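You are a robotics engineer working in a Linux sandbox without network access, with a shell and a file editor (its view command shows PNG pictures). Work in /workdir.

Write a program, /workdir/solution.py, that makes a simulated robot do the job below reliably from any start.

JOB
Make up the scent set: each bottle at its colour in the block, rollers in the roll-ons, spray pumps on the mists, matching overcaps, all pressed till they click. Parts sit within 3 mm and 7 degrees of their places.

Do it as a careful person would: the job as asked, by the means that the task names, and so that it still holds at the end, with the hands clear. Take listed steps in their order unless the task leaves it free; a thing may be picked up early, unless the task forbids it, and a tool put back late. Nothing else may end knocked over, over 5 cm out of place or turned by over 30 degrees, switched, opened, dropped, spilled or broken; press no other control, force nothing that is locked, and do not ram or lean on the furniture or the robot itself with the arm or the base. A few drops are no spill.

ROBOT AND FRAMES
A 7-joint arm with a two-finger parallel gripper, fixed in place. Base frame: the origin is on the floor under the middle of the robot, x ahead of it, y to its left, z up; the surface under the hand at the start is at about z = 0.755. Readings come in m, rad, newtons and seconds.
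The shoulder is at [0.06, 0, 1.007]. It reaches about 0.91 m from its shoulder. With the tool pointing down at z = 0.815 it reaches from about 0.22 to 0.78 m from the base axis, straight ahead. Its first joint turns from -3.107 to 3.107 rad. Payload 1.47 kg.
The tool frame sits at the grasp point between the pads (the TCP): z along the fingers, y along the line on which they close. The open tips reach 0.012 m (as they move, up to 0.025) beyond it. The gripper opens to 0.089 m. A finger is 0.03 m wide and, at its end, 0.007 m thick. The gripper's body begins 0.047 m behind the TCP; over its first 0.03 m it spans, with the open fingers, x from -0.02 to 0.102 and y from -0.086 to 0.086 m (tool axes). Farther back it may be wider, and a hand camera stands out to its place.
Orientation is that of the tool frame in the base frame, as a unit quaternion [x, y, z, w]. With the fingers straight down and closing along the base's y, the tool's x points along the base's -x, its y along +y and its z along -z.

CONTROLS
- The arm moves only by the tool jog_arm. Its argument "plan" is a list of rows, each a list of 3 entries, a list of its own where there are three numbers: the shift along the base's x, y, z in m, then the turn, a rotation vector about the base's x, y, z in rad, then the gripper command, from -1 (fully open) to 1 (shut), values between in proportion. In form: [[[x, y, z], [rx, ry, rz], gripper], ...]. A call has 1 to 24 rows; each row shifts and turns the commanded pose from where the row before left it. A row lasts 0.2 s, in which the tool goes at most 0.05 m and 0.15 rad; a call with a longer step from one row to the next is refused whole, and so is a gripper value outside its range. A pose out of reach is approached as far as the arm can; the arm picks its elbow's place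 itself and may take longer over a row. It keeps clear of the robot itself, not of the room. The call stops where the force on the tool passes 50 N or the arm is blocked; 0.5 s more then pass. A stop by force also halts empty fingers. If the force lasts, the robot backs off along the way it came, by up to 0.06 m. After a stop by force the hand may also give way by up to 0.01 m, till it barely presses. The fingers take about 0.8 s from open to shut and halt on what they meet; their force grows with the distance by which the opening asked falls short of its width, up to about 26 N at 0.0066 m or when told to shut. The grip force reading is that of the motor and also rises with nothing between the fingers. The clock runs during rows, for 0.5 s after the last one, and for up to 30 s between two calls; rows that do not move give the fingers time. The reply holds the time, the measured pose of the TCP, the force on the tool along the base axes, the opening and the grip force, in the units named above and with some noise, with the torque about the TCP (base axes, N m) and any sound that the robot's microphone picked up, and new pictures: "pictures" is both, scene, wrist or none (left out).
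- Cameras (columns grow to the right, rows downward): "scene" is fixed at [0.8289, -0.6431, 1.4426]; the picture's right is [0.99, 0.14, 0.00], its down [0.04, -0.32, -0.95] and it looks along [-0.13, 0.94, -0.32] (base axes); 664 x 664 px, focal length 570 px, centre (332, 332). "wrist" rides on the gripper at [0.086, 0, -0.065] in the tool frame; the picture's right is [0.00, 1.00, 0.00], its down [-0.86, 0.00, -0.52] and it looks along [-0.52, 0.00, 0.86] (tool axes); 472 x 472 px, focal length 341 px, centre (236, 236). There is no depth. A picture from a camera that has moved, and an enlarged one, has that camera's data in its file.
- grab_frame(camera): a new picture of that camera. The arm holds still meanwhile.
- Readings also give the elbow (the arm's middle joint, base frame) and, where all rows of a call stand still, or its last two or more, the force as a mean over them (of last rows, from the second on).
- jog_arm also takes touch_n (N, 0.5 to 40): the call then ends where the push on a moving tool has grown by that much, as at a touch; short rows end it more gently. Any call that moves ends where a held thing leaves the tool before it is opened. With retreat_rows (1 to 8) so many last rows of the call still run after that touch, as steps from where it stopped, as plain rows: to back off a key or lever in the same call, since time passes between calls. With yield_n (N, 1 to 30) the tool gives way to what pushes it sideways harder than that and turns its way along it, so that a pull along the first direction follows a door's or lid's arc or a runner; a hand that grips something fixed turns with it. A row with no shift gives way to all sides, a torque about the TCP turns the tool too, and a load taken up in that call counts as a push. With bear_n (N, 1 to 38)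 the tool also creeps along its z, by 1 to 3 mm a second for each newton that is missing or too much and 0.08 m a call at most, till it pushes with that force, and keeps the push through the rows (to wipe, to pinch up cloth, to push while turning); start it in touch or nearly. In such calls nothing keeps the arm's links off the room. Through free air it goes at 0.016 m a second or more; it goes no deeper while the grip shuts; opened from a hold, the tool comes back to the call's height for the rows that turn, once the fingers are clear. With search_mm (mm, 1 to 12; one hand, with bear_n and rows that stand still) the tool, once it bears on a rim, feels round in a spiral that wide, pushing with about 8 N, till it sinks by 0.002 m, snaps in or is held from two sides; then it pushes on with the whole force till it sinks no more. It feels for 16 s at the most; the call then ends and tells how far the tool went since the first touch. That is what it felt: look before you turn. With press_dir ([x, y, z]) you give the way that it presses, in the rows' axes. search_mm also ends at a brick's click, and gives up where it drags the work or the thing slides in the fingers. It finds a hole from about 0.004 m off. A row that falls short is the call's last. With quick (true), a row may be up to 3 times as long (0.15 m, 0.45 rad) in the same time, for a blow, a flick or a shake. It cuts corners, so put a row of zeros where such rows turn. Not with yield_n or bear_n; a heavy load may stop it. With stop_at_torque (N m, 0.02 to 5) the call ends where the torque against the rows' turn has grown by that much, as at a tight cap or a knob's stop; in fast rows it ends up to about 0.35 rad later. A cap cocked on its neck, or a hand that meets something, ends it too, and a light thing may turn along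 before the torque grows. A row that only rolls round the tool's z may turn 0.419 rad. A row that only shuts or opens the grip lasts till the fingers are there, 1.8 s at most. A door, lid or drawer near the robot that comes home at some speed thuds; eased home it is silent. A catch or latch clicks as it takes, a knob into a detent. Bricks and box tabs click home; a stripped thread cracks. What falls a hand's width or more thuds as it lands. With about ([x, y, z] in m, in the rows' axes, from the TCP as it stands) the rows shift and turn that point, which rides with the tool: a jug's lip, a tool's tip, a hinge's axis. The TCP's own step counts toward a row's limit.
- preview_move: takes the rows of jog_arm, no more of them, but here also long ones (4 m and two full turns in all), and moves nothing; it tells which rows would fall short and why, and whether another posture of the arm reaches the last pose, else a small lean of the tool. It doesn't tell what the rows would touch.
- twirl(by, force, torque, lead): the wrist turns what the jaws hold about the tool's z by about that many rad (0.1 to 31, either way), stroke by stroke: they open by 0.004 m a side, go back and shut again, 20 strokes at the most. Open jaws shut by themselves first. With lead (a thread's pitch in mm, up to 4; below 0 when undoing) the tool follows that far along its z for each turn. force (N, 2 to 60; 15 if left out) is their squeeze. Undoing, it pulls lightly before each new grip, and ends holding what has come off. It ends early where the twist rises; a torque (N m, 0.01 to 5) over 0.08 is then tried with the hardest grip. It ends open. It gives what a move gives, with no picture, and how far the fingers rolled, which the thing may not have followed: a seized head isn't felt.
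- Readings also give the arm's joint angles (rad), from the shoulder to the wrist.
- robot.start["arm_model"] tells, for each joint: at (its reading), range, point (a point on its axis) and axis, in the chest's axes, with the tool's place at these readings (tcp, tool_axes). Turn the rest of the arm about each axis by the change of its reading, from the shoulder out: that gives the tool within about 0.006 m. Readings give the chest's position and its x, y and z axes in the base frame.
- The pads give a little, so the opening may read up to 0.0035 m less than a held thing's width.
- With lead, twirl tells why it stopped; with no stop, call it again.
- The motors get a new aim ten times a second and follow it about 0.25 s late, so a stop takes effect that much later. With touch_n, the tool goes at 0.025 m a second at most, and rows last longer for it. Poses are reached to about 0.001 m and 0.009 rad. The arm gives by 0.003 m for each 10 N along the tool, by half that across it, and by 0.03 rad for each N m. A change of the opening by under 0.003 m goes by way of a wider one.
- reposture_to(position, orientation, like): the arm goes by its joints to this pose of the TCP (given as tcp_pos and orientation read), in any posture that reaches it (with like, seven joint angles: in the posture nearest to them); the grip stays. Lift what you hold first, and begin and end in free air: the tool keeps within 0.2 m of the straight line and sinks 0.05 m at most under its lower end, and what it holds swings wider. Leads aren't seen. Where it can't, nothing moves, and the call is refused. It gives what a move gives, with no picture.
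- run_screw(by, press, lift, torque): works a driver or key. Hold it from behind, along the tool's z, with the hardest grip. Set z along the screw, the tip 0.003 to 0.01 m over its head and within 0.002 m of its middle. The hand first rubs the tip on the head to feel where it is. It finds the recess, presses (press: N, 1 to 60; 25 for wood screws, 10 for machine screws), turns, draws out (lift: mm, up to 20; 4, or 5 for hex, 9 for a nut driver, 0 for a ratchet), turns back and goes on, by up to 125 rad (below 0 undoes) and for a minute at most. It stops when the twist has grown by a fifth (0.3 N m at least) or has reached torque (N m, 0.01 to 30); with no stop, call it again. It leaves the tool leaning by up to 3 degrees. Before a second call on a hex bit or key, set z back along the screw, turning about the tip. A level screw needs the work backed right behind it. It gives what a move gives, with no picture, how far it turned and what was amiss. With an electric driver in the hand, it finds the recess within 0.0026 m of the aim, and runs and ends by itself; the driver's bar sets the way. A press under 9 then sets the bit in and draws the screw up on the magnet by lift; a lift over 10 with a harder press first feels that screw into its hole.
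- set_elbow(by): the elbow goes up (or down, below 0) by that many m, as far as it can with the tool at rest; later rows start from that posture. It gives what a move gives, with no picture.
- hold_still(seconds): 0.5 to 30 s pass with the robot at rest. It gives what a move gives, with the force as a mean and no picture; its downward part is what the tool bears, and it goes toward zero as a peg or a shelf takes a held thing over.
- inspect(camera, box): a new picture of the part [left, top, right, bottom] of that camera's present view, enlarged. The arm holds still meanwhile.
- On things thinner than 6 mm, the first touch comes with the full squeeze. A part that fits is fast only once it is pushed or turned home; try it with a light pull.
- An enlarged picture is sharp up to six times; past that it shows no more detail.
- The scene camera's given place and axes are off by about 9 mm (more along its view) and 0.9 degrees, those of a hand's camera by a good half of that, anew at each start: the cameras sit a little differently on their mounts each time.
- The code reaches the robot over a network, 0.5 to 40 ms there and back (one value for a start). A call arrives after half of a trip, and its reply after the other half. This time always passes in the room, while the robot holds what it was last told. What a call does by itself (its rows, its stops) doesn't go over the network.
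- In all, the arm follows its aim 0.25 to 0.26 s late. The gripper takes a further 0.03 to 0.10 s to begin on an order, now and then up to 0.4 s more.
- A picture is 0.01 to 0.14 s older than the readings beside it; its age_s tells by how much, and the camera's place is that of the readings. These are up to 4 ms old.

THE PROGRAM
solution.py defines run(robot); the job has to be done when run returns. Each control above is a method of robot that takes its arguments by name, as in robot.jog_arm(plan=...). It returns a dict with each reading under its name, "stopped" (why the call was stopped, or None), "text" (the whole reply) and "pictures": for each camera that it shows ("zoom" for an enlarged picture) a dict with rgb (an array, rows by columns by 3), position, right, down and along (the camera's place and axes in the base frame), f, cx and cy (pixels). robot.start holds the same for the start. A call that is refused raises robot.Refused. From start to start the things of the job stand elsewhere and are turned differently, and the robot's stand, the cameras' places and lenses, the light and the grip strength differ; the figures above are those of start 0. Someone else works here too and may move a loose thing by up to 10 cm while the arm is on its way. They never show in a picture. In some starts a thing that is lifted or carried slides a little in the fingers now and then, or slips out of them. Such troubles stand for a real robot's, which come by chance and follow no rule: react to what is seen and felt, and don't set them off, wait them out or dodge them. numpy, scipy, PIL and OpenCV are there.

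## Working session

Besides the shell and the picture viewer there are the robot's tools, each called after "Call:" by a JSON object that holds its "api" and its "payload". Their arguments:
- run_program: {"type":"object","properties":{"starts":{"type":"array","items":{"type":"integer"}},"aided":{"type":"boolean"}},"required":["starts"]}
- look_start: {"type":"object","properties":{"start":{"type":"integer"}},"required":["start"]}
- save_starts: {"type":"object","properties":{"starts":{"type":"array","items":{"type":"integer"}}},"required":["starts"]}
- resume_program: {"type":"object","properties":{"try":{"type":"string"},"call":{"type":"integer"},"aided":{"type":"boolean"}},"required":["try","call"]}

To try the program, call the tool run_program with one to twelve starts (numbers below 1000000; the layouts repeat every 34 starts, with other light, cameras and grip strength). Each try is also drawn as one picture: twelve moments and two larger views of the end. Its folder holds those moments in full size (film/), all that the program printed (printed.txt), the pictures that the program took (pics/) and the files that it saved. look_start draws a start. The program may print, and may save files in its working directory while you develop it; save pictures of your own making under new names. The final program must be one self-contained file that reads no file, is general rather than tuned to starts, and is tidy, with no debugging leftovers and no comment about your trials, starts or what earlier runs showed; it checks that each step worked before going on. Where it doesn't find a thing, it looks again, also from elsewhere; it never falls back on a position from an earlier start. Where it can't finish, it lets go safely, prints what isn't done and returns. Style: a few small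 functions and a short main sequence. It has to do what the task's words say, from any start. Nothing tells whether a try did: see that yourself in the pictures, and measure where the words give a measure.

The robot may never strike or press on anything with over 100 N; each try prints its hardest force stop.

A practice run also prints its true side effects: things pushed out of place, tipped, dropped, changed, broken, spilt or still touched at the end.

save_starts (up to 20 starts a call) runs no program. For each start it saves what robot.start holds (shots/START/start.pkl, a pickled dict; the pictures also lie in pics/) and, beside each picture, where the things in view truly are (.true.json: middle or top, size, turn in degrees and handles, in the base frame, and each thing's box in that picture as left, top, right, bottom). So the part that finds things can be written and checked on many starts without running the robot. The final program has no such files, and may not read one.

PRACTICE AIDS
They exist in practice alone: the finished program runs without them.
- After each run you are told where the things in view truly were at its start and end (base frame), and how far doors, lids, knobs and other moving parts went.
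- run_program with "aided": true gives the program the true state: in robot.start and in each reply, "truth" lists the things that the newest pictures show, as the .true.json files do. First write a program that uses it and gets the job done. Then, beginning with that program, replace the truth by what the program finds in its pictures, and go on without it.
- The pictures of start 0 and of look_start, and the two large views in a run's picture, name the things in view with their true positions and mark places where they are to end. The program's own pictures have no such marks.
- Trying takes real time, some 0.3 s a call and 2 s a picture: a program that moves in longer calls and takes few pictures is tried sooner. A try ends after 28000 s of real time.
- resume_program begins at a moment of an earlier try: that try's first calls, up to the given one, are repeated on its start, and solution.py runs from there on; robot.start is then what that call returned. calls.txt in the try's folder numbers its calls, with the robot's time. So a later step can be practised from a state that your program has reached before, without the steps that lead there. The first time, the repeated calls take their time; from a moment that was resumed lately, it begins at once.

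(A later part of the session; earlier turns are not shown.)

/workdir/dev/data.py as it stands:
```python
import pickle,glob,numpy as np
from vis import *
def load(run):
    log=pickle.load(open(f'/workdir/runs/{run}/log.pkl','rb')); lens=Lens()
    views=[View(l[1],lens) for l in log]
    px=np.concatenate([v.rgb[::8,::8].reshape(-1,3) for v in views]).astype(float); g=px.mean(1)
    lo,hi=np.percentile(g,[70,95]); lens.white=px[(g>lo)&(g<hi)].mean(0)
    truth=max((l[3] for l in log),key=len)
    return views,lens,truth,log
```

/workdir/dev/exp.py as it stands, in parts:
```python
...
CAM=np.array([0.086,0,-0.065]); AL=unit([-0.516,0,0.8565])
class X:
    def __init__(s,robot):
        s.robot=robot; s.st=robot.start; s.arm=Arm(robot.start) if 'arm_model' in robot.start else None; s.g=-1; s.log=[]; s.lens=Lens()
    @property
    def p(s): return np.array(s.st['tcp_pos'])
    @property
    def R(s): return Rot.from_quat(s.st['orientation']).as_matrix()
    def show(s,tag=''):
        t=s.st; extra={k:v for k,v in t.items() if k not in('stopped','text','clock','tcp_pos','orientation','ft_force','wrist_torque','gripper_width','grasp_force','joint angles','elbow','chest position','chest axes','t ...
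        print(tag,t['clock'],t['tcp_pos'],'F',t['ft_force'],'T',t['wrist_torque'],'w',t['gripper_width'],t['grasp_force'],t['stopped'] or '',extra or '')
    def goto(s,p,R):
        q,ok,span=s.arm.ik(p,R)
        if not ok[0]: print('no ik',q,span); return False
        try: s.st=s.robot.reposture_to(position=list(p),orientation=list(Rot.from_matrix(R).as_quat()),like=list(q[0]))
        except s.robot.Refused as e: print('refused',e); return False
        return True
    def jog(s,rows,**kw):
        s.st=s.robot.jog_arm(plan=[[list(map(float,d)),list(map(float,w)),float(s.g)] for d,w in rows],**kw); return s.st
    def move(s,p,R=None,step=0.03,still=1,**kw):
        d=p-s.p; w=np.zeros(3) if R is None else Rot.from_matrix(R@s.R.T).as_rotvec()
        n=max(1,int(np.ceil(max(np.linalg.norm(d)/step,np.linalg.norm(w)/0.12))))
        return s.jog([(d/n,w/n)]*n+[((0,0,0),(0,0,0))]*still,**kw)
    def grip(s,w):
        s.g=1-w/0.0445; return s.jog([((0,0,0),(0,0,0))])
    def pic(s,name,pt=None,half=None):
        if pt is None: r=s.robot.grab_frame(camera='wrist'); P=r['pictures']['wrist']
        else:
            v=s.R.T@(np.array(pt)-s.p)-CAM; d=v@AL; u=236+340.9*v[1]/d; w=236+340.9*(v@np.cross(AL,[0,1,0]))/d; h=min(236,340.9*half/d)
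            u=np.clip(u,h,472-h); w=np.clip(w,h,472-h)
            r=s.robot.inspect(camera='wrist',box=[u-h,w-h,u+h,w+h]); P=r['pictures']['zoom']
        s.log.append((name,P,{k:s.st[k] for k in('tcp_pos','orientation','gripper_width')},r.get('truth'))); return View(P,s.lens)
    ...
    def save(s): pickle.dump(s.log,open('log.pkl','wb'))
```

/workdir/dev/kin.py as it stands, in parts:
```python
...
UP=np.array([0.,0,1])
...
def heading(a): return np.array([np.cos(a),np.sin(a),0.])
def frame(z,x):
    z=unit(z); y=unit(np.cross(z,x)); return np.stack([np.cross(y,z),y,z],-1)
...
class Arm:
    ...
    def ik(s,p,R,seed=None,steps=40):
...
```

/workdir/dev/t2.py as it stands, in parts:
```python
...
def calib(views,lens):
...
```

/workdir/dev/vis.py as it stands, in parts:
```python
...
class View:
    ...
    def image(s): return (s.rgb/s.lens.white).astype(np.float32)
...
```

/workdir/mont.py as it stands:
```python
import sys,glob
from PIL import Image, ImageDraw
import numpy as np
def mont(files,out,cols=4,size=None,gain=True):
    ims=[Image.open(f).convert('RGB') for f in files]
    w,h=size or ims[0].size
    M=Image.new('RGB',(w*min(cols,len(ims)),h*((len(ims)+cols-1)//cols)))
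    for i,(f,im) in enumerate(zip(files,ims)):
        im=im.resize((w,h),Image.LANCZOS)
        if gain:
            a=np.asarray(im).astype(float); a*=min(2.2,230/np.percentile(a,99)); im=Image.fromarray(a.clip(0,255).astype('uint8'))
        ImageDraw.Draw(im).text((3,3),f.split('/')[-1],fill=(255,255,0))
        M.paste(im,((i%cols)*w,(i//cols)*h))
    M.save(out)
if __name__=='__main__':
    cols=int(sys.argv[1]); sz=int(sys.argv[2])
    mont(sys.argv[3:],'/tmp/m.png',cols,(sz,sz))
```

```bash
cd /workdir; sed -e "s/stopped in row \([0-9]*\): the force on the tool changed[^{]*/STOP\1 /; s/'stopped in row[^\"]*\"[^\"]*\"//" runs/008_start0/printed.txt | cut -c1-210; python3 mont.py 5 380 $(ls runs/008_start0/pics/*zoom.png)
```

```text
[ 0.3662  0.4464  0.7827 -0.6886  0.0039 -0.0003  0.0002 -0.0009 -0.0016  0.0082] 0.10556797965315923
at [0.222 0.436 0.809] 16.1 [0.2222, 0.436, 0.8091] F [-0.7, -0.2, -0.8] T [0.01, 0.01, 0.0] w 0.036 0.1  
shut 17.2 [0.2222, 0.436, 0.8092] F [0.3, 0.6, -0.1] T [-0.01, 0.01, 0.01] w 0.0234 25.6  {'mean force': [-0.03, 0.13, -0.05]}
over [0.3456 0.5001 0.782 ] 22.7 [0.3467, 0.4997, 0.8425] F [-0.1, -0.7, -0.9] T [0.0, 0.02, 0.0] w 0.0234 25.4  
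touch 24.0 [0.3467, 0.5008, 0.8362] F [0.8, -0.7, 0.4] T [-0.01, -0.02, -0.02] w 0.0234 26.2 STOP4 {}
    25.1 [0.3467, 0.5008, 0.8361] F [-1.5, -0.6, 2.7] T [-0.04, -0.03, 0.0] w 0.0234 25.8  {'mean force': [-0.34, -1.12, 2.06]}
    26.3 [0.3466, 0.5008, 0.8361] F [-1.4, -1.4, 5.0] T [-0.06, -0.01, 0.0] w 0.0234 25.8  {'mean force': [-0.72, -1.31, 4.29]}
    27.4 [0.3464, 0.5008, 0.8361] F [0.7, -2.1, 4.8] T [-0.04, -0.1, -0.05] w 0.0234 26.0  {'mean force': [-0.28, -1.67, 5.54]}
at [0.132 0.656 0.818] 38.2 [0.1318, 0.6565, 0.8174] F [0.4, 0.1, 0.3] T [-0.01, 0.02, 0.02] w 0.0355 0.0  
shut 39.4 [0.1318, 0.6564, 0.8173] F [0.2, 1.2, -0.1] T [-0.06, 0.01, -0.04] w 0.0238 25.9  {'mean force': [0.0, -0.09, -0.05]}
over [0.307  0.5319 0.782 ] 43.4 [0.3072, 0.5319, 0.8436] F [0.5, 0.0, -0.4] T [0.0, -0.02, 0.0] w 0.0238 25.5  
touch 46.2 [0.307, 0.5325, 0.8174] F [-0.6, -0.5, -0.2] T [-0.02, 0.04, -0.02] w 0.0238 25.8 STOP11 {}
    47.3 [0.307, 0.5325, 0.8174] F [0.7, -0.8, 2.2] T [-0.02, 0.0, 0.04] w 0.0238 26.4  {'mean force': [-0.3, -0.75, 1.9]}
    48.4 [0.307, 0.5325, 0.8174] F [-0.5, 0.6, 2.4] T [-0.05, 0.01, 0.02] w 0.0238 25.6  {'mean force': [-0.5, -0.31, 2.33]}
    49.5 [0.3073, 0.5325, 0.8173] F [-1.7, -0.3, 5.6] T [-0.1, 0.06, 0.02] w 0.0238 26.1  {'mean force': [-1.61, -0.6, 5.62]}
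at [0.346 0.331 0.789] 60.0 [0.3448, 0.332, 0.7896] F [0.4, -0.3, -0.4] T [-0.03, -0.01, -0.03] w 0.0259 0.1  
shut 61.1 [0.3448, 0.3319, 0.7895] F [-0.3, -0.6, 0.2] T [0.0, -0.03, -0.01] w 0.0144 25.4  {'mean force': [0.27, -0.03, -0.16]}
over 66.9 [0.3072, 0.5334, 0.8633] F [0.3, 0.8, -1.1] T [0.01, 0.02, -0.01] w 0.0144 26.0  
touch 69.2 [0.3071, 0.5324, 0.8511] F [0.0, -0.4, -0.9] T [0.01, 0.03, 0.0] w 0.0144 25.3 STOP9 {'heard': 'snap', }
    70.3 [0.3062, 0.5318, 0.8505] F [1.0, 0.2, 0.4] T [0.02, -0.04, -0.02] w 0.0144 25.9  {'mean force': [0.5, 0.18, 0.79]}
    71.5 [0.3062, 0.5319, 0.8505] F [-0.2, 0.2, 2.7] T [0.01, 0.0, -0.02] w 0.0144 25.8  {'mean force': [-0.2, -0.27, 1.95]}
    72.6 [0.3063, 0.5321, 0.8505] F [-1.0, -1.1, 4.1] T [-0.02, 0.03, 0.0] w 0.0144 26.1  {'mean force': [-0.07, -0.58, 3.75]}
    73.7 [0.3066, 0.5323, 0.8503] F [-0.6, -0.7, 5.8] T [-0.06, 0.04, -0.01] w 0.0144 26.5  {'mean force': [-0.3, -0.88, 5.44]}
    74.9 [0.3069, 0.533, 0.8505] F [0.5, -1.1, 6.7] T [-0.08, 0.03, -0.01] w 0.0144 25.9  {'mean force': [-0.77, -1.27, 6.6]}
    76.0 [0.3067, 0.5329, 0.8504] F [0.5, -1.3, 7.6] T [-0.03, -0.03, -0.02] w 0.0144 25.5  {'mean force': [0.16, -1.04, 7.63]}
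    77.1 [0.3067, 0.5331, 0.8504] F [0.1, -1.5, 9.1] T [-0.06, -0.03, -0.03] w 0.0144 26.0  {'mean force': [0.0, -1.14, 8.16]}
    78.2 [0.3069, 0.5334, 0.8503] F [0.2, -1.0, 10.6] T [-0.08, -0.01, 0.02] w 0.0144 25.9  {'mean force': [-0.52, -1.59, 9.98]}
    79.4 [0.3069, 0.5334, 0.8503] F [0.3, -2.2, 9.2] T [-0.07, -0.04, 0.0] w 0.0144 26.0  {'mean force': [-0.27, -1.79, 10.23]}
    80.5 [0.307, 0.5337, 0.8503] F [-1.1, -3.1, 11.4] T [-0.1, 0.03, 0.02] w 0.0144 25.8  {'mean force': [-0.37, -2.5, 11.83]}
    81.6 [0.3076, 0.5345, 0.8501] F [-1.1, -4.0, 15.9] T [-0.09, 0.04, 0.05] w 0.0144 26.4  {'mean force': [-0.98, -3.57, 14.33]}
    82.8 [0.3076, 0.5345, 0.8501] F [-0.8, -3.6, 14.6] T [-0.1, 0.03, -0.01] w 0.0144 26.0  {'mean force': [-0.74, -3.06, 15.0]}
at [0.629 0.196 0.804] 92.1 [0.6293, 0.1953, 0.802] F [-0.2, 0.1, -1.9] T [0.01, 0.01, 0.03] w 0.036 0.0  
shut 93.0 [0.6293, 0.1952, 0.8026] F [-0.2, 0.2, 0.5] T [0.0, -0.03, 0.01] w 0.0238 25.4  {'mean force': [-0.1, 0.28, -0.07]}
over 97.5 [0.3066, 0.5308, 0.8889] F [1.0, 0.8, -0.1] T [0.0, -0.01, -0.02] w 0.0238 25.6  
touch 101.0 [0.3078, 0.5319, 0.852] F [-0.9, -0.7, 0.5] T [0.01, 0.02, 0.0] w 0.0238 26.2 STOP15 {}
    102.1 [0.3077, 0.532, 0.8519] F [-1.5, 0.6, 2.7] T [-0.01, 0.01, 0.0] w 0.0238 25.9  {'mean force': [-0.21, 0.04, 1.95]}
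    103.2 [0.3078, 0.5323, 0.8518] F [-0.8, 0.5, 4.7] T [-0.02, 0.04, -0.01] w 0.0238 25.7  {'mean force': [-0.75, -0.32, 4.04]}
    104.4 [0.3076, 0.5328, 0.8516] F [-0.5, -0.6, 5.2] T [-0.05, -0.01, -0.02] w 0.0238 26.0  {'mean force': [-0.78, -0.88, 5.05]}
    105.5 [0.308, 0.5327, 0.8515] F [-0.8, 0.0, 6.7] T [-0.03, 0.02, 0.01] w 0.0238 25.8  {'mean force': [-0.9, -0.7, 6.29]}
    106.6 [0.3077, 0.5328, 0.8515] F [-0.1, -0.9, 6.5] T [-0.05, 0.0, 0.01] w 0.0238 26.1  {'mean force': [-0.33, -0.78, 7.3]}
    107.8 [0.3081, 0.5333, 0.8514] F [-0.8, -0.5, 10.1] T [-0.04, 0.07, 0.02] w 0.0238 25.8  {'mean force': [-1.5, -0.9, 8.82]}
    108.9 [0.3076, 0.5326, 0.8506] F [-1.4, -0.7, 9.8] T [-0.17, 0.1, 0.0] w 0.0238 25.7  {'mean force': [-1.54, -1.48, 9.27], 'heard': 'snap'}
    110.0 [0.3077, 0.5327, 0.8505] F [-2.4, -1.9, 11.8] T [-0.17, 0.11, -0.02] w 0.0238 26.1  {'mean force': [-2.27, -2.34, 10.84]}
    111.1 [0.3077, 0.5329, 0.8505] F [-2.8, -2.6, 12.2] T [-0.22, 0.15, -0.04] w 0.0238 26.8  {'mean force': [-2.35, -3.05, 12.6]}
    112.3 [0.3077, 0.5329, 0.8505] F [-1.6, -3.5, 12.4] T [-0.2, 0.13, -0.02] w 0.0238 26.2  {'mean force': [-2.27, -2.69, 12.29]}
    113.4 [0.3078, 0.5331, 0.8506] F [-2.5, -3.9, 16.6] T [-0.25, 0.15, -0.02] w 0.0238 25.4  {'mean force': [-3.19, -3.98, 15.17]}
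    114.5 [0.3078, 0.5332, 0.8506] F [-2.8, -4.1, 15.6] T [-0.28, 0.17, 0.0] w 0.0238 25.1  {'mean force': [-3.12, -4.22, 15.38]}
```

View /tmp/m.png

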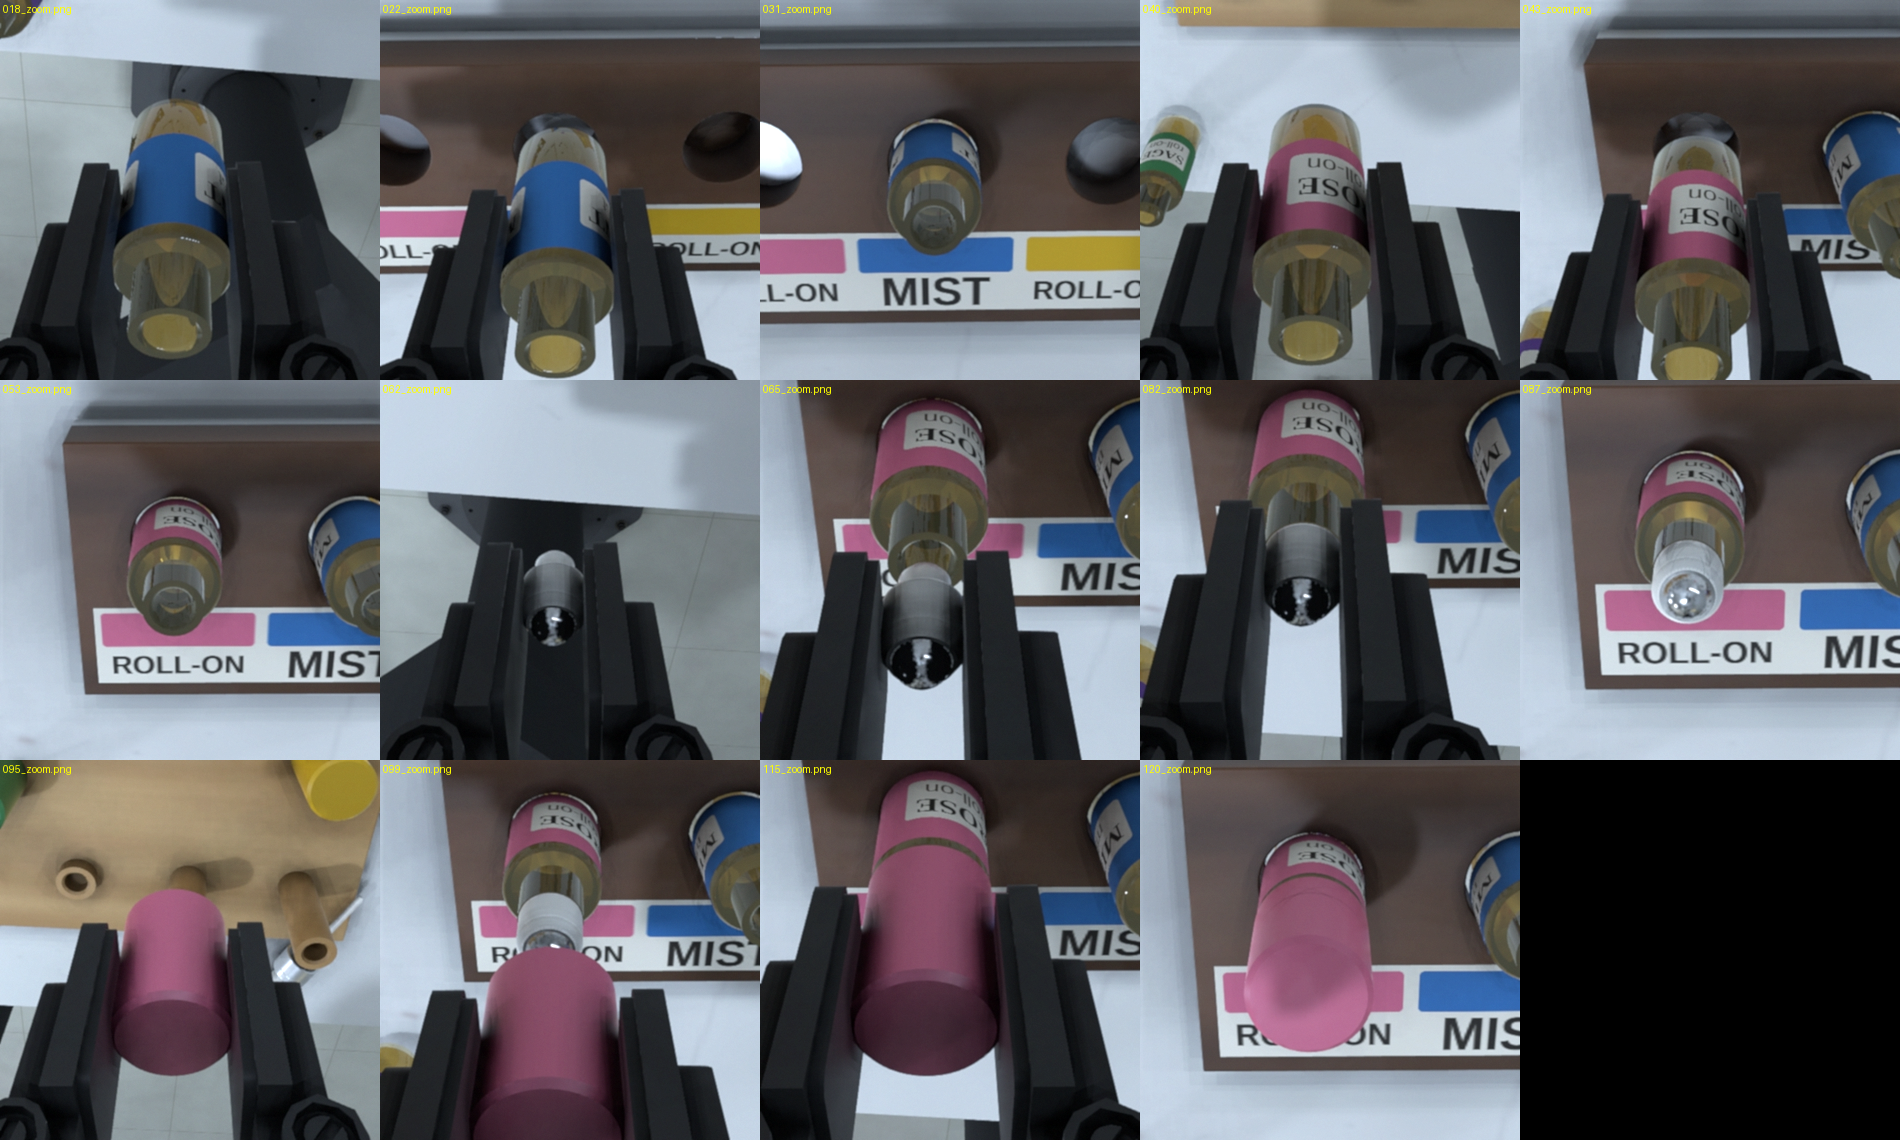

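```bash
cd /workdir
python3 - <<'E'
import re
s=open('/workdir/dev/exp.py').read()
s=s.replace("and 'joints allow' not in k}","and 'joints allow' not in k and not k.startswith('stopped') and k!='mean force'}").replace("t['stopped'] or ''","(t['stopped'] or '')[:s.cut]").replace("class X:\n","class X:\n    cut=60\n")
open('/workdir/dev/exp.py','w').write(s)
E
cat > solution.py <<'E'
import sys; sys.path.insert(0,'/workdir/dev')
from exp import *
def run(robot):
    x=X(robot); x.arm=Arm(pickle.load(open('/workdir/shots/0/start.pkl','rb'))); x.cut=200
    b=np.array([0.3662,0.4464,0.7827,-0.6886]); Z=np.zeros(3)
    hole=lambda k: np.r_[(b[:3]+heading(b[3])*0.05*(k-2)+heading(b[3]+np.pi/2)*0.02835)[:2],0.782]
    out=heading(b[3]+np.pi/2); D=frame(-UP,out)
    x.move(x.p+0.05*UP)
    c=np.array([0.528,0.110,0.7645]); a=heading(np.radians(-73)); foot=c-0.036*a
    th=np.radians(45); z=-np.cos(th)*UP-np.sin(th)*a; pv=np.cos(th)*a-np.sin(th)*UP; R=frame(z,-pv)
    A=foot+0.060*a-0.008*UP; p=A-0.015*pv-0.025*z
    x.goto(p-0.08*z+0.08*UP,R); x.grip(0.034); x.move(p-0.06*z,R); x.pic('hover',c,0.05); x.move(p-0.02*z,R); x.move(p,R,step=0.005,touch_n=8); x.show('at '+str(p)); x.pic('at',c,0.05); x.grip(0); x.show('shut')
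    foot_t=x.R.T@(foot-x.p); a_t=x.R.T@a
    x.move(x.p+0.15*UP); x.pic('held',x.p+x.R@(foot_t+0.036*a_t),0.05)
    for da in (0.5,-0.5,0.3,-0.3,0.7,-0.7):
        h=heading(b[3]+np.pi/2+da); G=frame(UP,-h)@frame(a,UP).T; R2=G@R
        neck=hole(1)+UP*0.042; p2=neck+0.012*UP-R2@foot_t
        q,ok,sp=x.arm.ik(p2+0.03*UP,R2); print(da,q,ok)
        if ok[0]: break
    x.goto(p2+0.03*UP,R2); x.move(p2,R2); x.show('over '+str(p2)); x.pic('over',neck+0.025*UP,0.05)
    x.move(x.p-0.065*UP,step=0.004,touch_n=3); x.show('touch'); x.pic('touch',neck+0.0*UP,0.05)
    x.jog([(Z,Z)]*5,bear_n=18,search_mm=4,press_dir=[0,0,-1]); x.show('search'); x.pic('search',neck,0.05)
    x.grip(0.034); x.show('open'); x.move(x.p-0.05*x.R[:,2]+0.0*UP); x.pic('placed',neck,0.05); x.move(x.p+0.1*UP)
    # cap with an offset of 2 mm
    p=np.array([0.554,0.316,0.764+0.044]); x.goto(p+0.1*UP,D); x.grip(0.036); x.move(p+0.03*UP,D); x.move(p,D,step=0.01); x.grip(0); x.show('shut'); x.move(x.p+0.12*UP)
    t=hole(1)+UP*0.11+0.002*out; x.goto(t+0.03*UP,D); x.move(t,D); x.show('over '+str(t)); x.pic('over',neck+0.02*UP,0.04)
    x.move(x.p-0.045*UP,step=0.004,touch_n=3); x.show('touch')
    x.jog([(Z,Z)]*5,bear_n=18,search_mm=4); x.show('search'); x.grip(0.036); x.move(x.p+0.06*UP); x.pic('placed',neck,0.05)
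    # bottle with an offset of 2 mm
    p=np.array([0.182,0.488,0.755+0.054]); x.move(x.p+0.05*UP); x.goto(p+0.1*UP,D); x.move(p+0.03*UP,D); x.move(p,D,step=0.01); x.grip(0); x.show('shut'); x.move(x.p+0.13*UP)
    t=hole(3)+UP*0.06+0.002*out; x.goto(t+0.08*UP,D); x.move(t,D); x.show('over '+str(t))
    x.move(x.p-0.03*UP,step=0.004,touch_n=3); x.show('touch')
    x.jog([(Z,Z)]*5,bear_n=8,search_mm=4); x.show('search'); x.grip(0.036); x.move(x.p+0.06*UP)
    # roller with an offset of 2 mm (into this bottle, as a test only)
    p=np.array([0.509,0.454,0.755+0.034]); x.move(x.p+0.06*UP); x.goto(p+0.13*UP,D); x.grip(0.026); x.move(p+0.03*UP,D); x.move(p,D,step=0.01); x.grip(0); x.show('shut'); x.move(x.p+0.13*UP)
    t=hole(3)+UP*0.08+0.002*out; x.goto(t+0.04*UP,D); x.move(t,D); x.show('over '+str(t))
    x.move(x.p-0.02*UP,step=0.004,touch_n=3); x.show('touch')
    x.jog([(Z,Z)]*5,bear_n=12,search_mm=4); x.show('search'); x.grip(0.026); x.move(x.p+0.05*UP); x.pic('placed',hole(3)+0.04*UP,0.05)
    x.save()
E
```

```text
(no output)
```

Call:
{"api": "resume_program", "payload": {"try": "008_start0", "call": 99, "aided": true}}

```text
start 0: the program ran to its end; ended at 229 s after 62 calls; force stops 0; side effects: none; picture: runs/009_start0/film.png
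truly, at the start (base frame, m): walnut scent block middle [0.376, 0.459, 0.768], turned -39.0 degrees; pink scent bottle middle [0.132, 0.656, 0.794], turned 108.0 degrees; blue scent bottle middle [0.222, 0.436, 0.785], turned 60.0 degrees; yellow scent bottle middle [0.235, 0.706, 0.794], turned 112.0 degrees; purple scent bottle middle [0.182, 0.488, 0.785], turned 106.0 degrees; green scent bottle middle [0.024, 0.643, 0.785], turned -49.0 degrees; roller ball plug middle [0.346, 0.331, 0.767], turned -105.0 degrees; spray pump middle [0.528, 0.11, 0.764], turned 17.0 degrees; roller ball plug middle [0.717, 0.279, 0.762], turned 3.0 degrees; spray pump middle [0.622, 0.082, 0.765], turned -69.0 degrees; roller ball plug middle [0.509, 0.454, 0.767], turned -120.0 degrees; pink overcap middle [0.629, 0.196, 0.78], turned 63.0 degrees; blue overcap middle [0.554, 0.316, 0.782], turned -130.0 degrees; yellow overcap middle [0.679, 0.164, 0.78], turned -44.0 degrees; purple overcap middle [0.624, 0.321, 0.773], turned 73.0 degrees; green overcap middle [0.573, 0.243, 0.78], turned -49.0 degrees
truly, at the end (base frame, m): walnut scent block middle [0.376, 0.459, 0.768], turned -40.0 degrees; pink scent bottle middle [0.307, 0.532, 0.794], turned 107.0 degrees; blue scent bottle middle [0.345, 0.5, 0.794], turned 58.0 degrees; yellow scent bottle middle [0.235, 0.706, 0.794], turned 112.0 degrees; purple scent bottle middle [0.422, 0.436, 0.794], turned 109.0 degrees; green scent bottle middle [0.024, 0.643, 0.785], turned -49.0 degrees; roller ball plug middle [0.717, 0.279, 0.762], turned 3.0 degrees; spray pump middle [0.622, 0.082, 0.765], turned -69.0 degrees; roller ball plug middle [0.422, 0.436, 0.828], turned -115.0 degrees; pink overcap middle [0.307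, 0.532, 0.829], turned 63.0 degrees; blue overcap middle [0.345, 0.5, 0.831], turned -130.0 degrees; yellow overcap middle [0.679, 0.164, 0.78], turned -44.0 degrees; purple overcap middle [0.624, 0.321, 0.773], turned 73.0 degrees; green overcap middle [0.573, 0.243, 0.78], turned -49.0 degrees; small funnel middle [0.449, 0.598, 0.78], turned -45.0 degrees; kitchen scale tare button middle [0.59, 0.441, 0.774], slid to -0.0 (shut 0.0, open 0.002)
truly, parts that move: kitchen scale tare button slides from 0 (shut) to 2 (open) mm: -0 at the start, -0 to -0 on the way, -0 at the end
, -0.1, -0.7] T [-0.03, 0.0, 0.02] w 0.0186 25.9  
search 142.3 [0.3425, 0.4806, 0.8355] F [-0.5, 0.2, 1.1] T [-0.02, 0.01, -0.06] w 0.0186 25.5 stopped in row 5: it sank and bears again, or is held from two sides; the commanded pose is now the measured one {'the tool went since the first touch': [0.0003, 0.0, -0.0015], 'heard': 'snap'}
open 143.3 [0.3423, 0.4815, 0.8347] F [-0.1, 0.9, 0.1] T [-0.01, 0.0, -0.01] w 0.0339 0.1  
shut 153.8 [0.5529, 0.3158, 0.8086] F [-0.2, -0.4, 0.0] T [0.0, -0.01, 0.03] w 0.0249 26.0  
over [0.3469 0.5016 0.892 ] 159.1 [0.3453, 0.5028, 0.8925] F [0.3, 0.1, -0.3] T [0.03, -0.03, -0.02] w 0.0249 25.9  
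touch 161.8 [0.3462, 0.5022, 0.8586] F [0.5, -1.1, 1.0] T [-0.02, 0.01, -0.01] w 0.0249 25.8 stopped in row 11: the force on the tool changed by as much as was asked; the commanded pose now lies on the row's line, as far along as the tool got 
search 166.2 [0.3469, 0.5039, 0.857] F [-1.1, -0.4, 1.2] T [-0.03, 0.02, -0.01] w 0.0249 25.9 stopped in row 5: it sank and bears again, or is held from two sides; the commanded pose is now the measured one {'the tool went since the first touch': [0.0005, 0.0015, -0.001], 'heard': 'snap'}
shut 174.8 [0.1833, 0.4889, 0.8099] F [-0.5, -0.6, 0.3] T [0.03, 0.05, 0.01] w 0.0241 26.0  
over [0.4241 0.4381 0.842 ] 180.6 [0.4249, 0.437, 0.842] F [-0.2, 0.0, -1.2] T [0.01, 0.02, 0.04] w 0.0241 25.9  
touch 181.8 [0.4264, 0.4374, 0.8369] F [-0.4, -0.6, -0.3] T [0.0, 0.0, 0.0] w 0.0241 25.5 stopped in row 4: the force on the tool changed by as much as was asked; the commanded pose now lies on the row's line, as far along as the tool got 
search 192.6 [0.4245, 0.4371, 0.8187] F [0.7, 0.5, 1.1] T [0.0, 0.03, 0.0] w 0.0241 26.2 stopped in row 5: it sank and bears again, or is held from two sides; the commanded pose is now the measured one {'the tool went since the first touch': [-0.0021, -0.0004, -0.0181]}
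shut 203.0 [0.5101, 0.4537, 0.7886] F [0.0, -0.6, -0.4] T [0.03, -0.01, 0.0] w 0.0144 25.6  
over [0.4241 0.4381 0.862 ] 207.2 [0.4248, 0.4386, 0.8624] F [-0.5, -0.2, -1.2] T [-0.01, 0.01, 0.0] w 0.0139 25.8  
touch 208.9 [0.424, 0.4385, 0.85] F [-0.5, -0.2, 0.7] T [0.0, 0.0, 0.01] w 0.0139 25.8 stopped in row 6: the force on the tool changed by as much as was asked; the commanded pose now lies on the row's line, as far along as the tool got 
search 226.0 [0.4252, 0.4392, 0.8497] F [0.7, 0.4, 7.2] T [0.08, 0.02, -0.01] w 0.0139 25.6  {'the tool went since the first touch': [0.0006, 0.0005, -0.0002]}
```

```bash
cd /workdir; R=$(ls -d runs/009*); cut -c1-420 $R/printed.txt | head -22; python3 mont.py 5 380 $(ls $R/pics/*zoom.png | tail -10)
```

```text
at [0.5371 0.0803 0.7848] 126.0 [0.5378, 0.0807, 0.7846] F [-0.6, 0.1, -1.1] T [-0.01, 0.01, 0.0] w 0.034 0.1  
shut 126.9 [0.5377, 0.0807, 0.7846] F [-0.6, -0.9, -0.5] T [0.0, -0.02, 0.01] w 0.0186 25.9  
0.5 [[1.0073 0.0666 0.0732 2.282  1.4229 0.2107 1.5019]] [ True]
over [0.3413 0.4799 0.9027] 136.0 [0.3419, 0.48, 0.9029] F [-0.1, 0.2, 0.4] T [0.0, -0.03, 0.03] w 0.0186 25.9  
touch 140.2 [0.3419, 0.48, 0.8376] F [-0.1, -0.1, -0.7] T [-0.03, 0.0, 0.02] w 0.0186 25.9  
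search 142.3 [0.3425, 0.4806, 0.8355] F [-0.5, 0.2, 1.1] T [-0.02, 0.01, -0.06] w 0.0186 25.5 stopped in row 5: it sank and bears again, or is held from two sides; the commanded pose is now the measured one {'the tool went since the first touch': [0.0003, 0.0, -0.0015], 'heard': 'snap'}
open 143.3 [0.3423, 0.4815, 0.8347] F [-0.1, 0.9, 0.1] T [-0.01, 0.0, -0.01] w 0.0339 0.1  
shut 153.8 [0.5529, 0.3158, 0.8086] F [-0.2, -0.4, 0.0] T [0.0, -0.01, 0.03] w 0.0249 26.0  
over [0.3469 0.5016 0.892 ] 159.1 [0.3453, 0.5028, 0.8925] F [0.3, 0.1, -0.3] T [0.03, -0.03, -0.02] w 0.0249 25.9  
touch 161.8 [0.3462, 0.5022, 0.8586] F [0.5, -1.1, 1.0] T [-0.02, 0.01, -0.01] w 0.0249 25.8 stopped in row 11: the force on the tool changed by as much as was asked; the commanded pose now lies on the row's line, as far along as the tool got 
search 166.2 [0.3469, 0.5039, 0.857] F [-1.1, -0.4, 1.2] T [-0.03, 0.02, -0.01] w 0.0249 25.9 stopped in row 5: it sank and bears again, or is held from two sides; the commanded pose is now the measured one {'the tool went since the first touch': [0.0005, 0.0015, -0.001], 'heard': 'snap'}
shut 174.8 [0.1833, 0.4889, 0.8099] F [-0.5, -0.6, 0.3] T [0.03, 0.05, 0.01] w 0.0241 26.0  
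over [0.4241 0.4381 0.842 ] 180.6 [0.4249, 0.437, 0.842] F [-0.2, 0.0, -1.2] T [0.01, 0.02, 0.04] w 0.0241 25.9  
touch 181.8 [0.4264, 0.4374, 0.8369] F [-0.4, -0.6, -0.3] T [0.0, 0.0, 0.0] w 0.0241 25.5 stopped in row 4: the force on the tool changed by as much as was asked; the commanded pose now lies on the row's line, as far along as the tool got 
search 192.6 [0.4245, 0.4371, 0.8187] F [0.7, 0.5, 1.1] T [0.0, 0.03, 0.0] w 0.0241 26.2 stopped in row 5: it sank and bears again, or is held from two sides; the commanded pose is now the measured one {'the tool went since the first touch': [-0.0021, -0.0004, -0.0181]}
shut 203.0 [0.5101, 0.4537, 0.7886] F [0.0, -0.6, -0.4] T [0.03, -0.01, 0.0] w 0.0144 25.6  
over [0.4241 0.4381 0.862 ] 207.2 [0.4248, 0.4386, 0.8624] F [-0.5, -0.2, -1.2] T [-0.01, 0.01, 0.0] w 0.0139 25.8  
touch 208.9 [0.424, 0.4385, 0.85] F [-0.5, -0.2, 0.7] T [0.0, 0.0, 0.01] w 0.0139 25.8 stopped in row 6: the force on the tool changed by as much as was asked; the commanded pose now lies on the row's line, as far along as the tool got 
search 226.0 [0.4252, 0.4392, 0.8497] F [0.7, 0.4, 7.2] T [0.08, 0.02, -0.01] w 0.0139 25.6  {'the tool went since the first touch': [0.0006, 0.0005, -0.0002]}
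```

View /tmp/m.png

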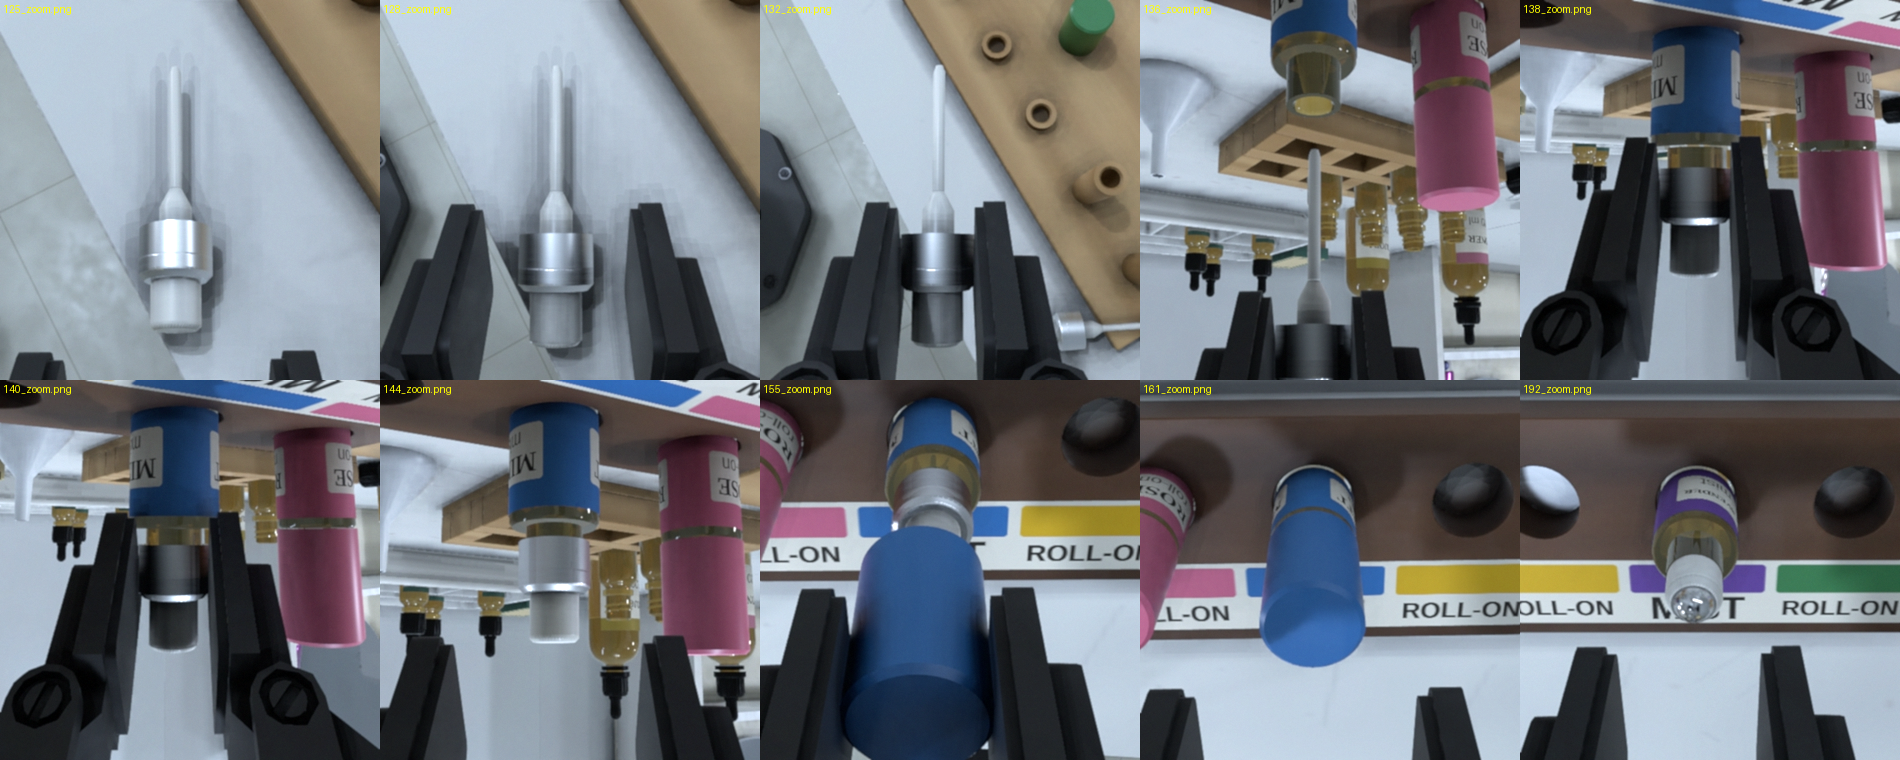

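```bash
cd /workdir
cd dev; cat > t4.py <<'E'
from data import *
import t2,sys,time
from PIL import Image
run=sys.argv[1]
views,lens,truth,log=load(run); x,e=t2.calib(views,lens); z0=x[2]-0.0277
RES=0.0015; X0,Y0=-0.1,-0.15; N=720
def warp(v,img,z):
    # homography from grid (col=x,row=y) to pixels
    K=np.array([[v.f,0,v.mid[0]],[0,v.f,v.mid[1]],[0,0,1]])
    H=K@v.R.T@np.array([[RES,0,X0-v.c[0]],[0,RES,Y0-v.c[1]],[0,0,z-v.c[2]]])
    return cv2.warpPerspective(img,H,(N,N),flags=cv2.INTER_LINEAR|cv2.WARP_INVERSE_MAP,borderValue=(np.nan,)*4)
dark=np.median([v.image().mean(2) for v in views],0)<0.3
dark=cv2.dilate(dark.astype(np.uint8),np.ones((9,9)))>0
t=time.time()
ims=[]
for v in views:
    im=cv2.GaussianBlur(v.image(),(0,0),0.8); im[dark]=np.nan; ims.append(im)
st=np.array([warp(v,im,z0+0.004) for v,im in zip(views,ims)])
med=np.nanmedian(st,0)
# plane sweep on band-passed log images
fe=[]
for v in views:
    g=np.log(v.image()+0.15).mean(2); b=cv2.GaussianBlur(g,(0,0),0.9)-cv2.GaussianBlur(g,(0,0),3.0)
    b=np.tanh(b/0.04); b[dark]=np.nan; fe.append(b)
zs=np.arange(0,0.135,0.003); S=[]
for z in zs:
    s1=np.zeros((N,N),np.float32); s2=s1.copy(); n=s1.copy()
    for v,b in zip(views,fe):
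        w=warp(v,b,z0+z); ok=~np.isnan(w); w=np.where(ok,w,0); s1+=w; s2+=w*w; n+=ok
    pair=cv2.GaussianBlur((s1*s1-s2)/np.maximum(n*(n-1),1),(0,0),1.5); en=cv2.GaussianBlur(s2/np.maximum(n,1),(0,0),1.5)
    S.append(pair/(en+0.03)*(n>=3))
S=np.array(S); print(time.time()-t)
best=S.max(0); h=zs[S.argmax(0)]
col=cv2.applyColorMap((h/0.135*255).astype(np.uint8),cv2.COLORMAP_TURBO)[...,::-1].copy(); col[best<0.45]=255
M=cv2.getRotationMatrix2D((N/2,N/2),-45-90+180,1.3)
f=lambda a: cv2.warpAffine(a,np.array([[0.7071,-0.7071,0],[-0.7071,-0.7071,0]])*1.5+np.array([[0,0,600],[0,0,1030]]),(1250,560),flags=cv2.INTER_NEAREST)
Image.fromarray(np.concatenate([f((np.nan_to_num(med)*200).clip(0,255).astype(np.uint8)),f(col)])).save('/tmp/m.png')
E
python3 t4.py 006_start7 2>&1 | tail -1
```

```text
19.585768222808838
```

View /tmp/m.png

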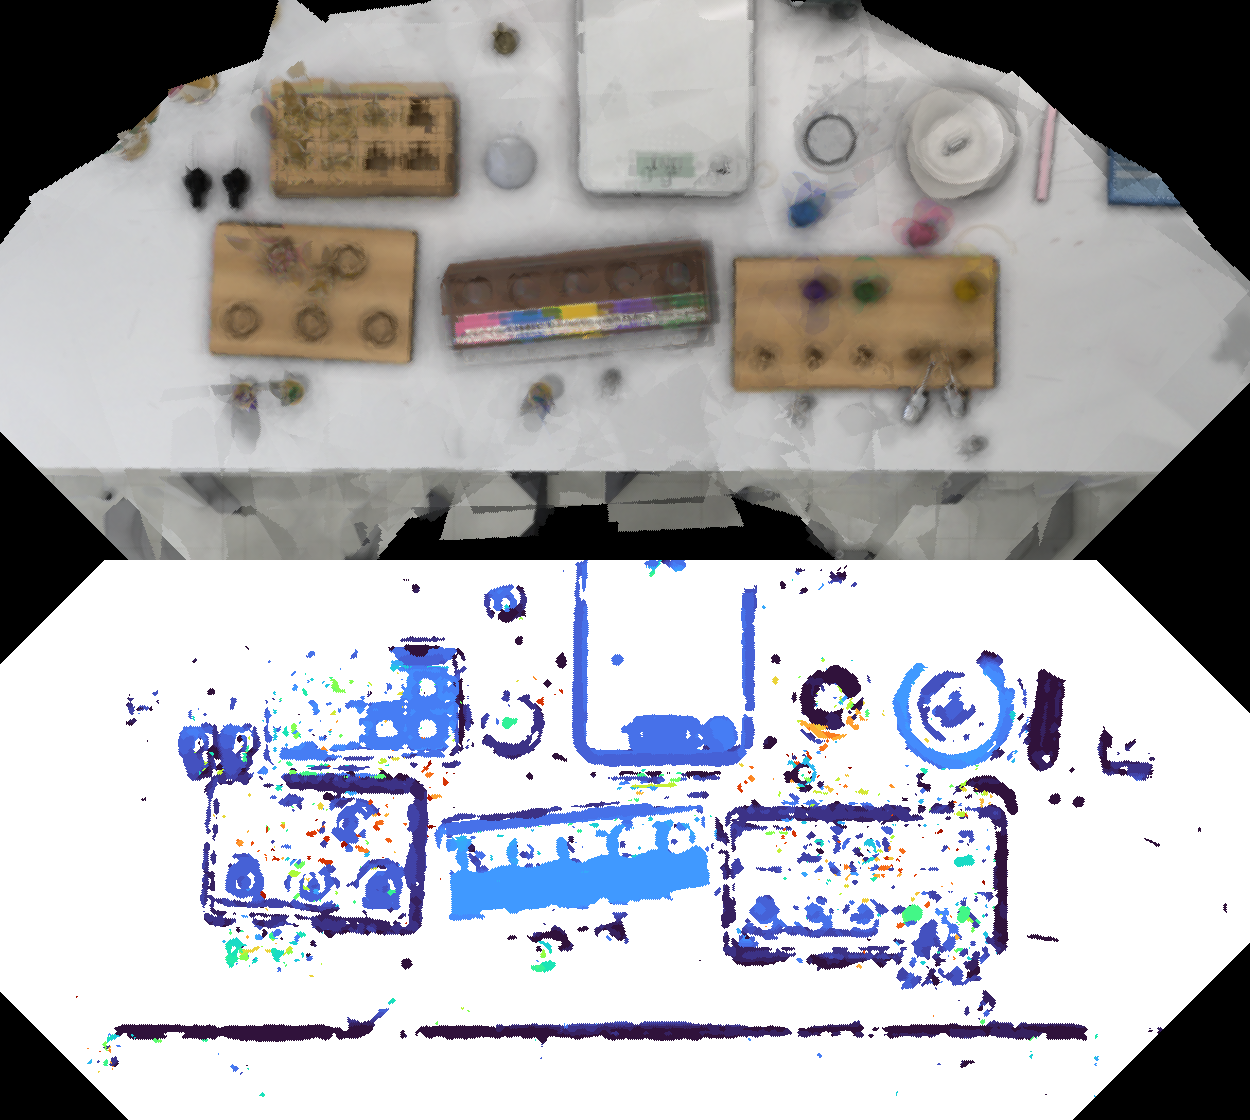

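```bash
cd /workdir
cat > solution.py <<'E'
import sys; sys.path.insert(0,'/workdir/dev')
from exp import *
def run(robot):
    x=X(robot); truth=robot.start['truth']; base=np.array([0.06,0,1.085]); rng=np.random.default_rng(1)
    def view(c,az,tilt):
        a=tilt+np.radians(31.07); R=frame(heading(az)*np.sin(a)-UP*np.cos(a),heading(az)*np.cos(a)+UP*np.sin(a))
        return x.arm.ik(c-R@CAM,R)[1][0] and x.goto(c-R@CAM,R)
    for r,tilt,azs in [(0.46,17,np.linspace(5,85,6)),(0.61,6,np.linspace(98,-8,10)),(0.78,-5,np.linspace(-6,100,12))]:
        for a in np.radians(azs):
            if view(base+r*heading(a),a,np.radians(tilt)): x.pic('survey')
    truth=max((l[3] for l in x.log),key=len)
    c=np.array([o for o in truth if 'block' in o['name']][0]['centre']); az=np.arctan2(c[1],c[0]-0.06)
    for da,tilt in [(1.9,-0.45),(-1.9,-0.45)]:
        if view(c-0.3*(heading(az+da)*np.sin(tilt)-UP*np.cos(tilt)),az+da,tilt): x.pic('block')
    parts=[(i,o) for i,o in enumerate(truth) if o['name'].split()[-1] in('bottle','plug','pump','overcap')]
    parts.sort(key=lambda o:np.arctan2(o[1]['centre'][1],o[1]['centre'][0]))
    for opts,seq in (([(0,0.1),(0,0.3)],parts),([(1.2,-0.6),(1.7,-0.6),(2.3,-0.6),(2.6,-0.7)],parts[::-1])):
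        for i,o in seq:
            c=np.array(o['centre'])+rng.normal(0,0.003,3); az=np.arctan2(c[1],c[0]-0.06)
            for da,tilt in opts:
                if view(c-0.265*(heading(az+da)*np.sin(tilt)-UP*np.cos(tilt)),az+da,tilt):
                    x.pic(f'close {i}',c,0.04 if 'plug' in o['name'] else 0.06); break
    x.log=[(a,b,c,truth if k==0 else []) for k,(a,b,c,d) in enumerate(x.log)]
    x.save()
E
```

```text
(no output)
```

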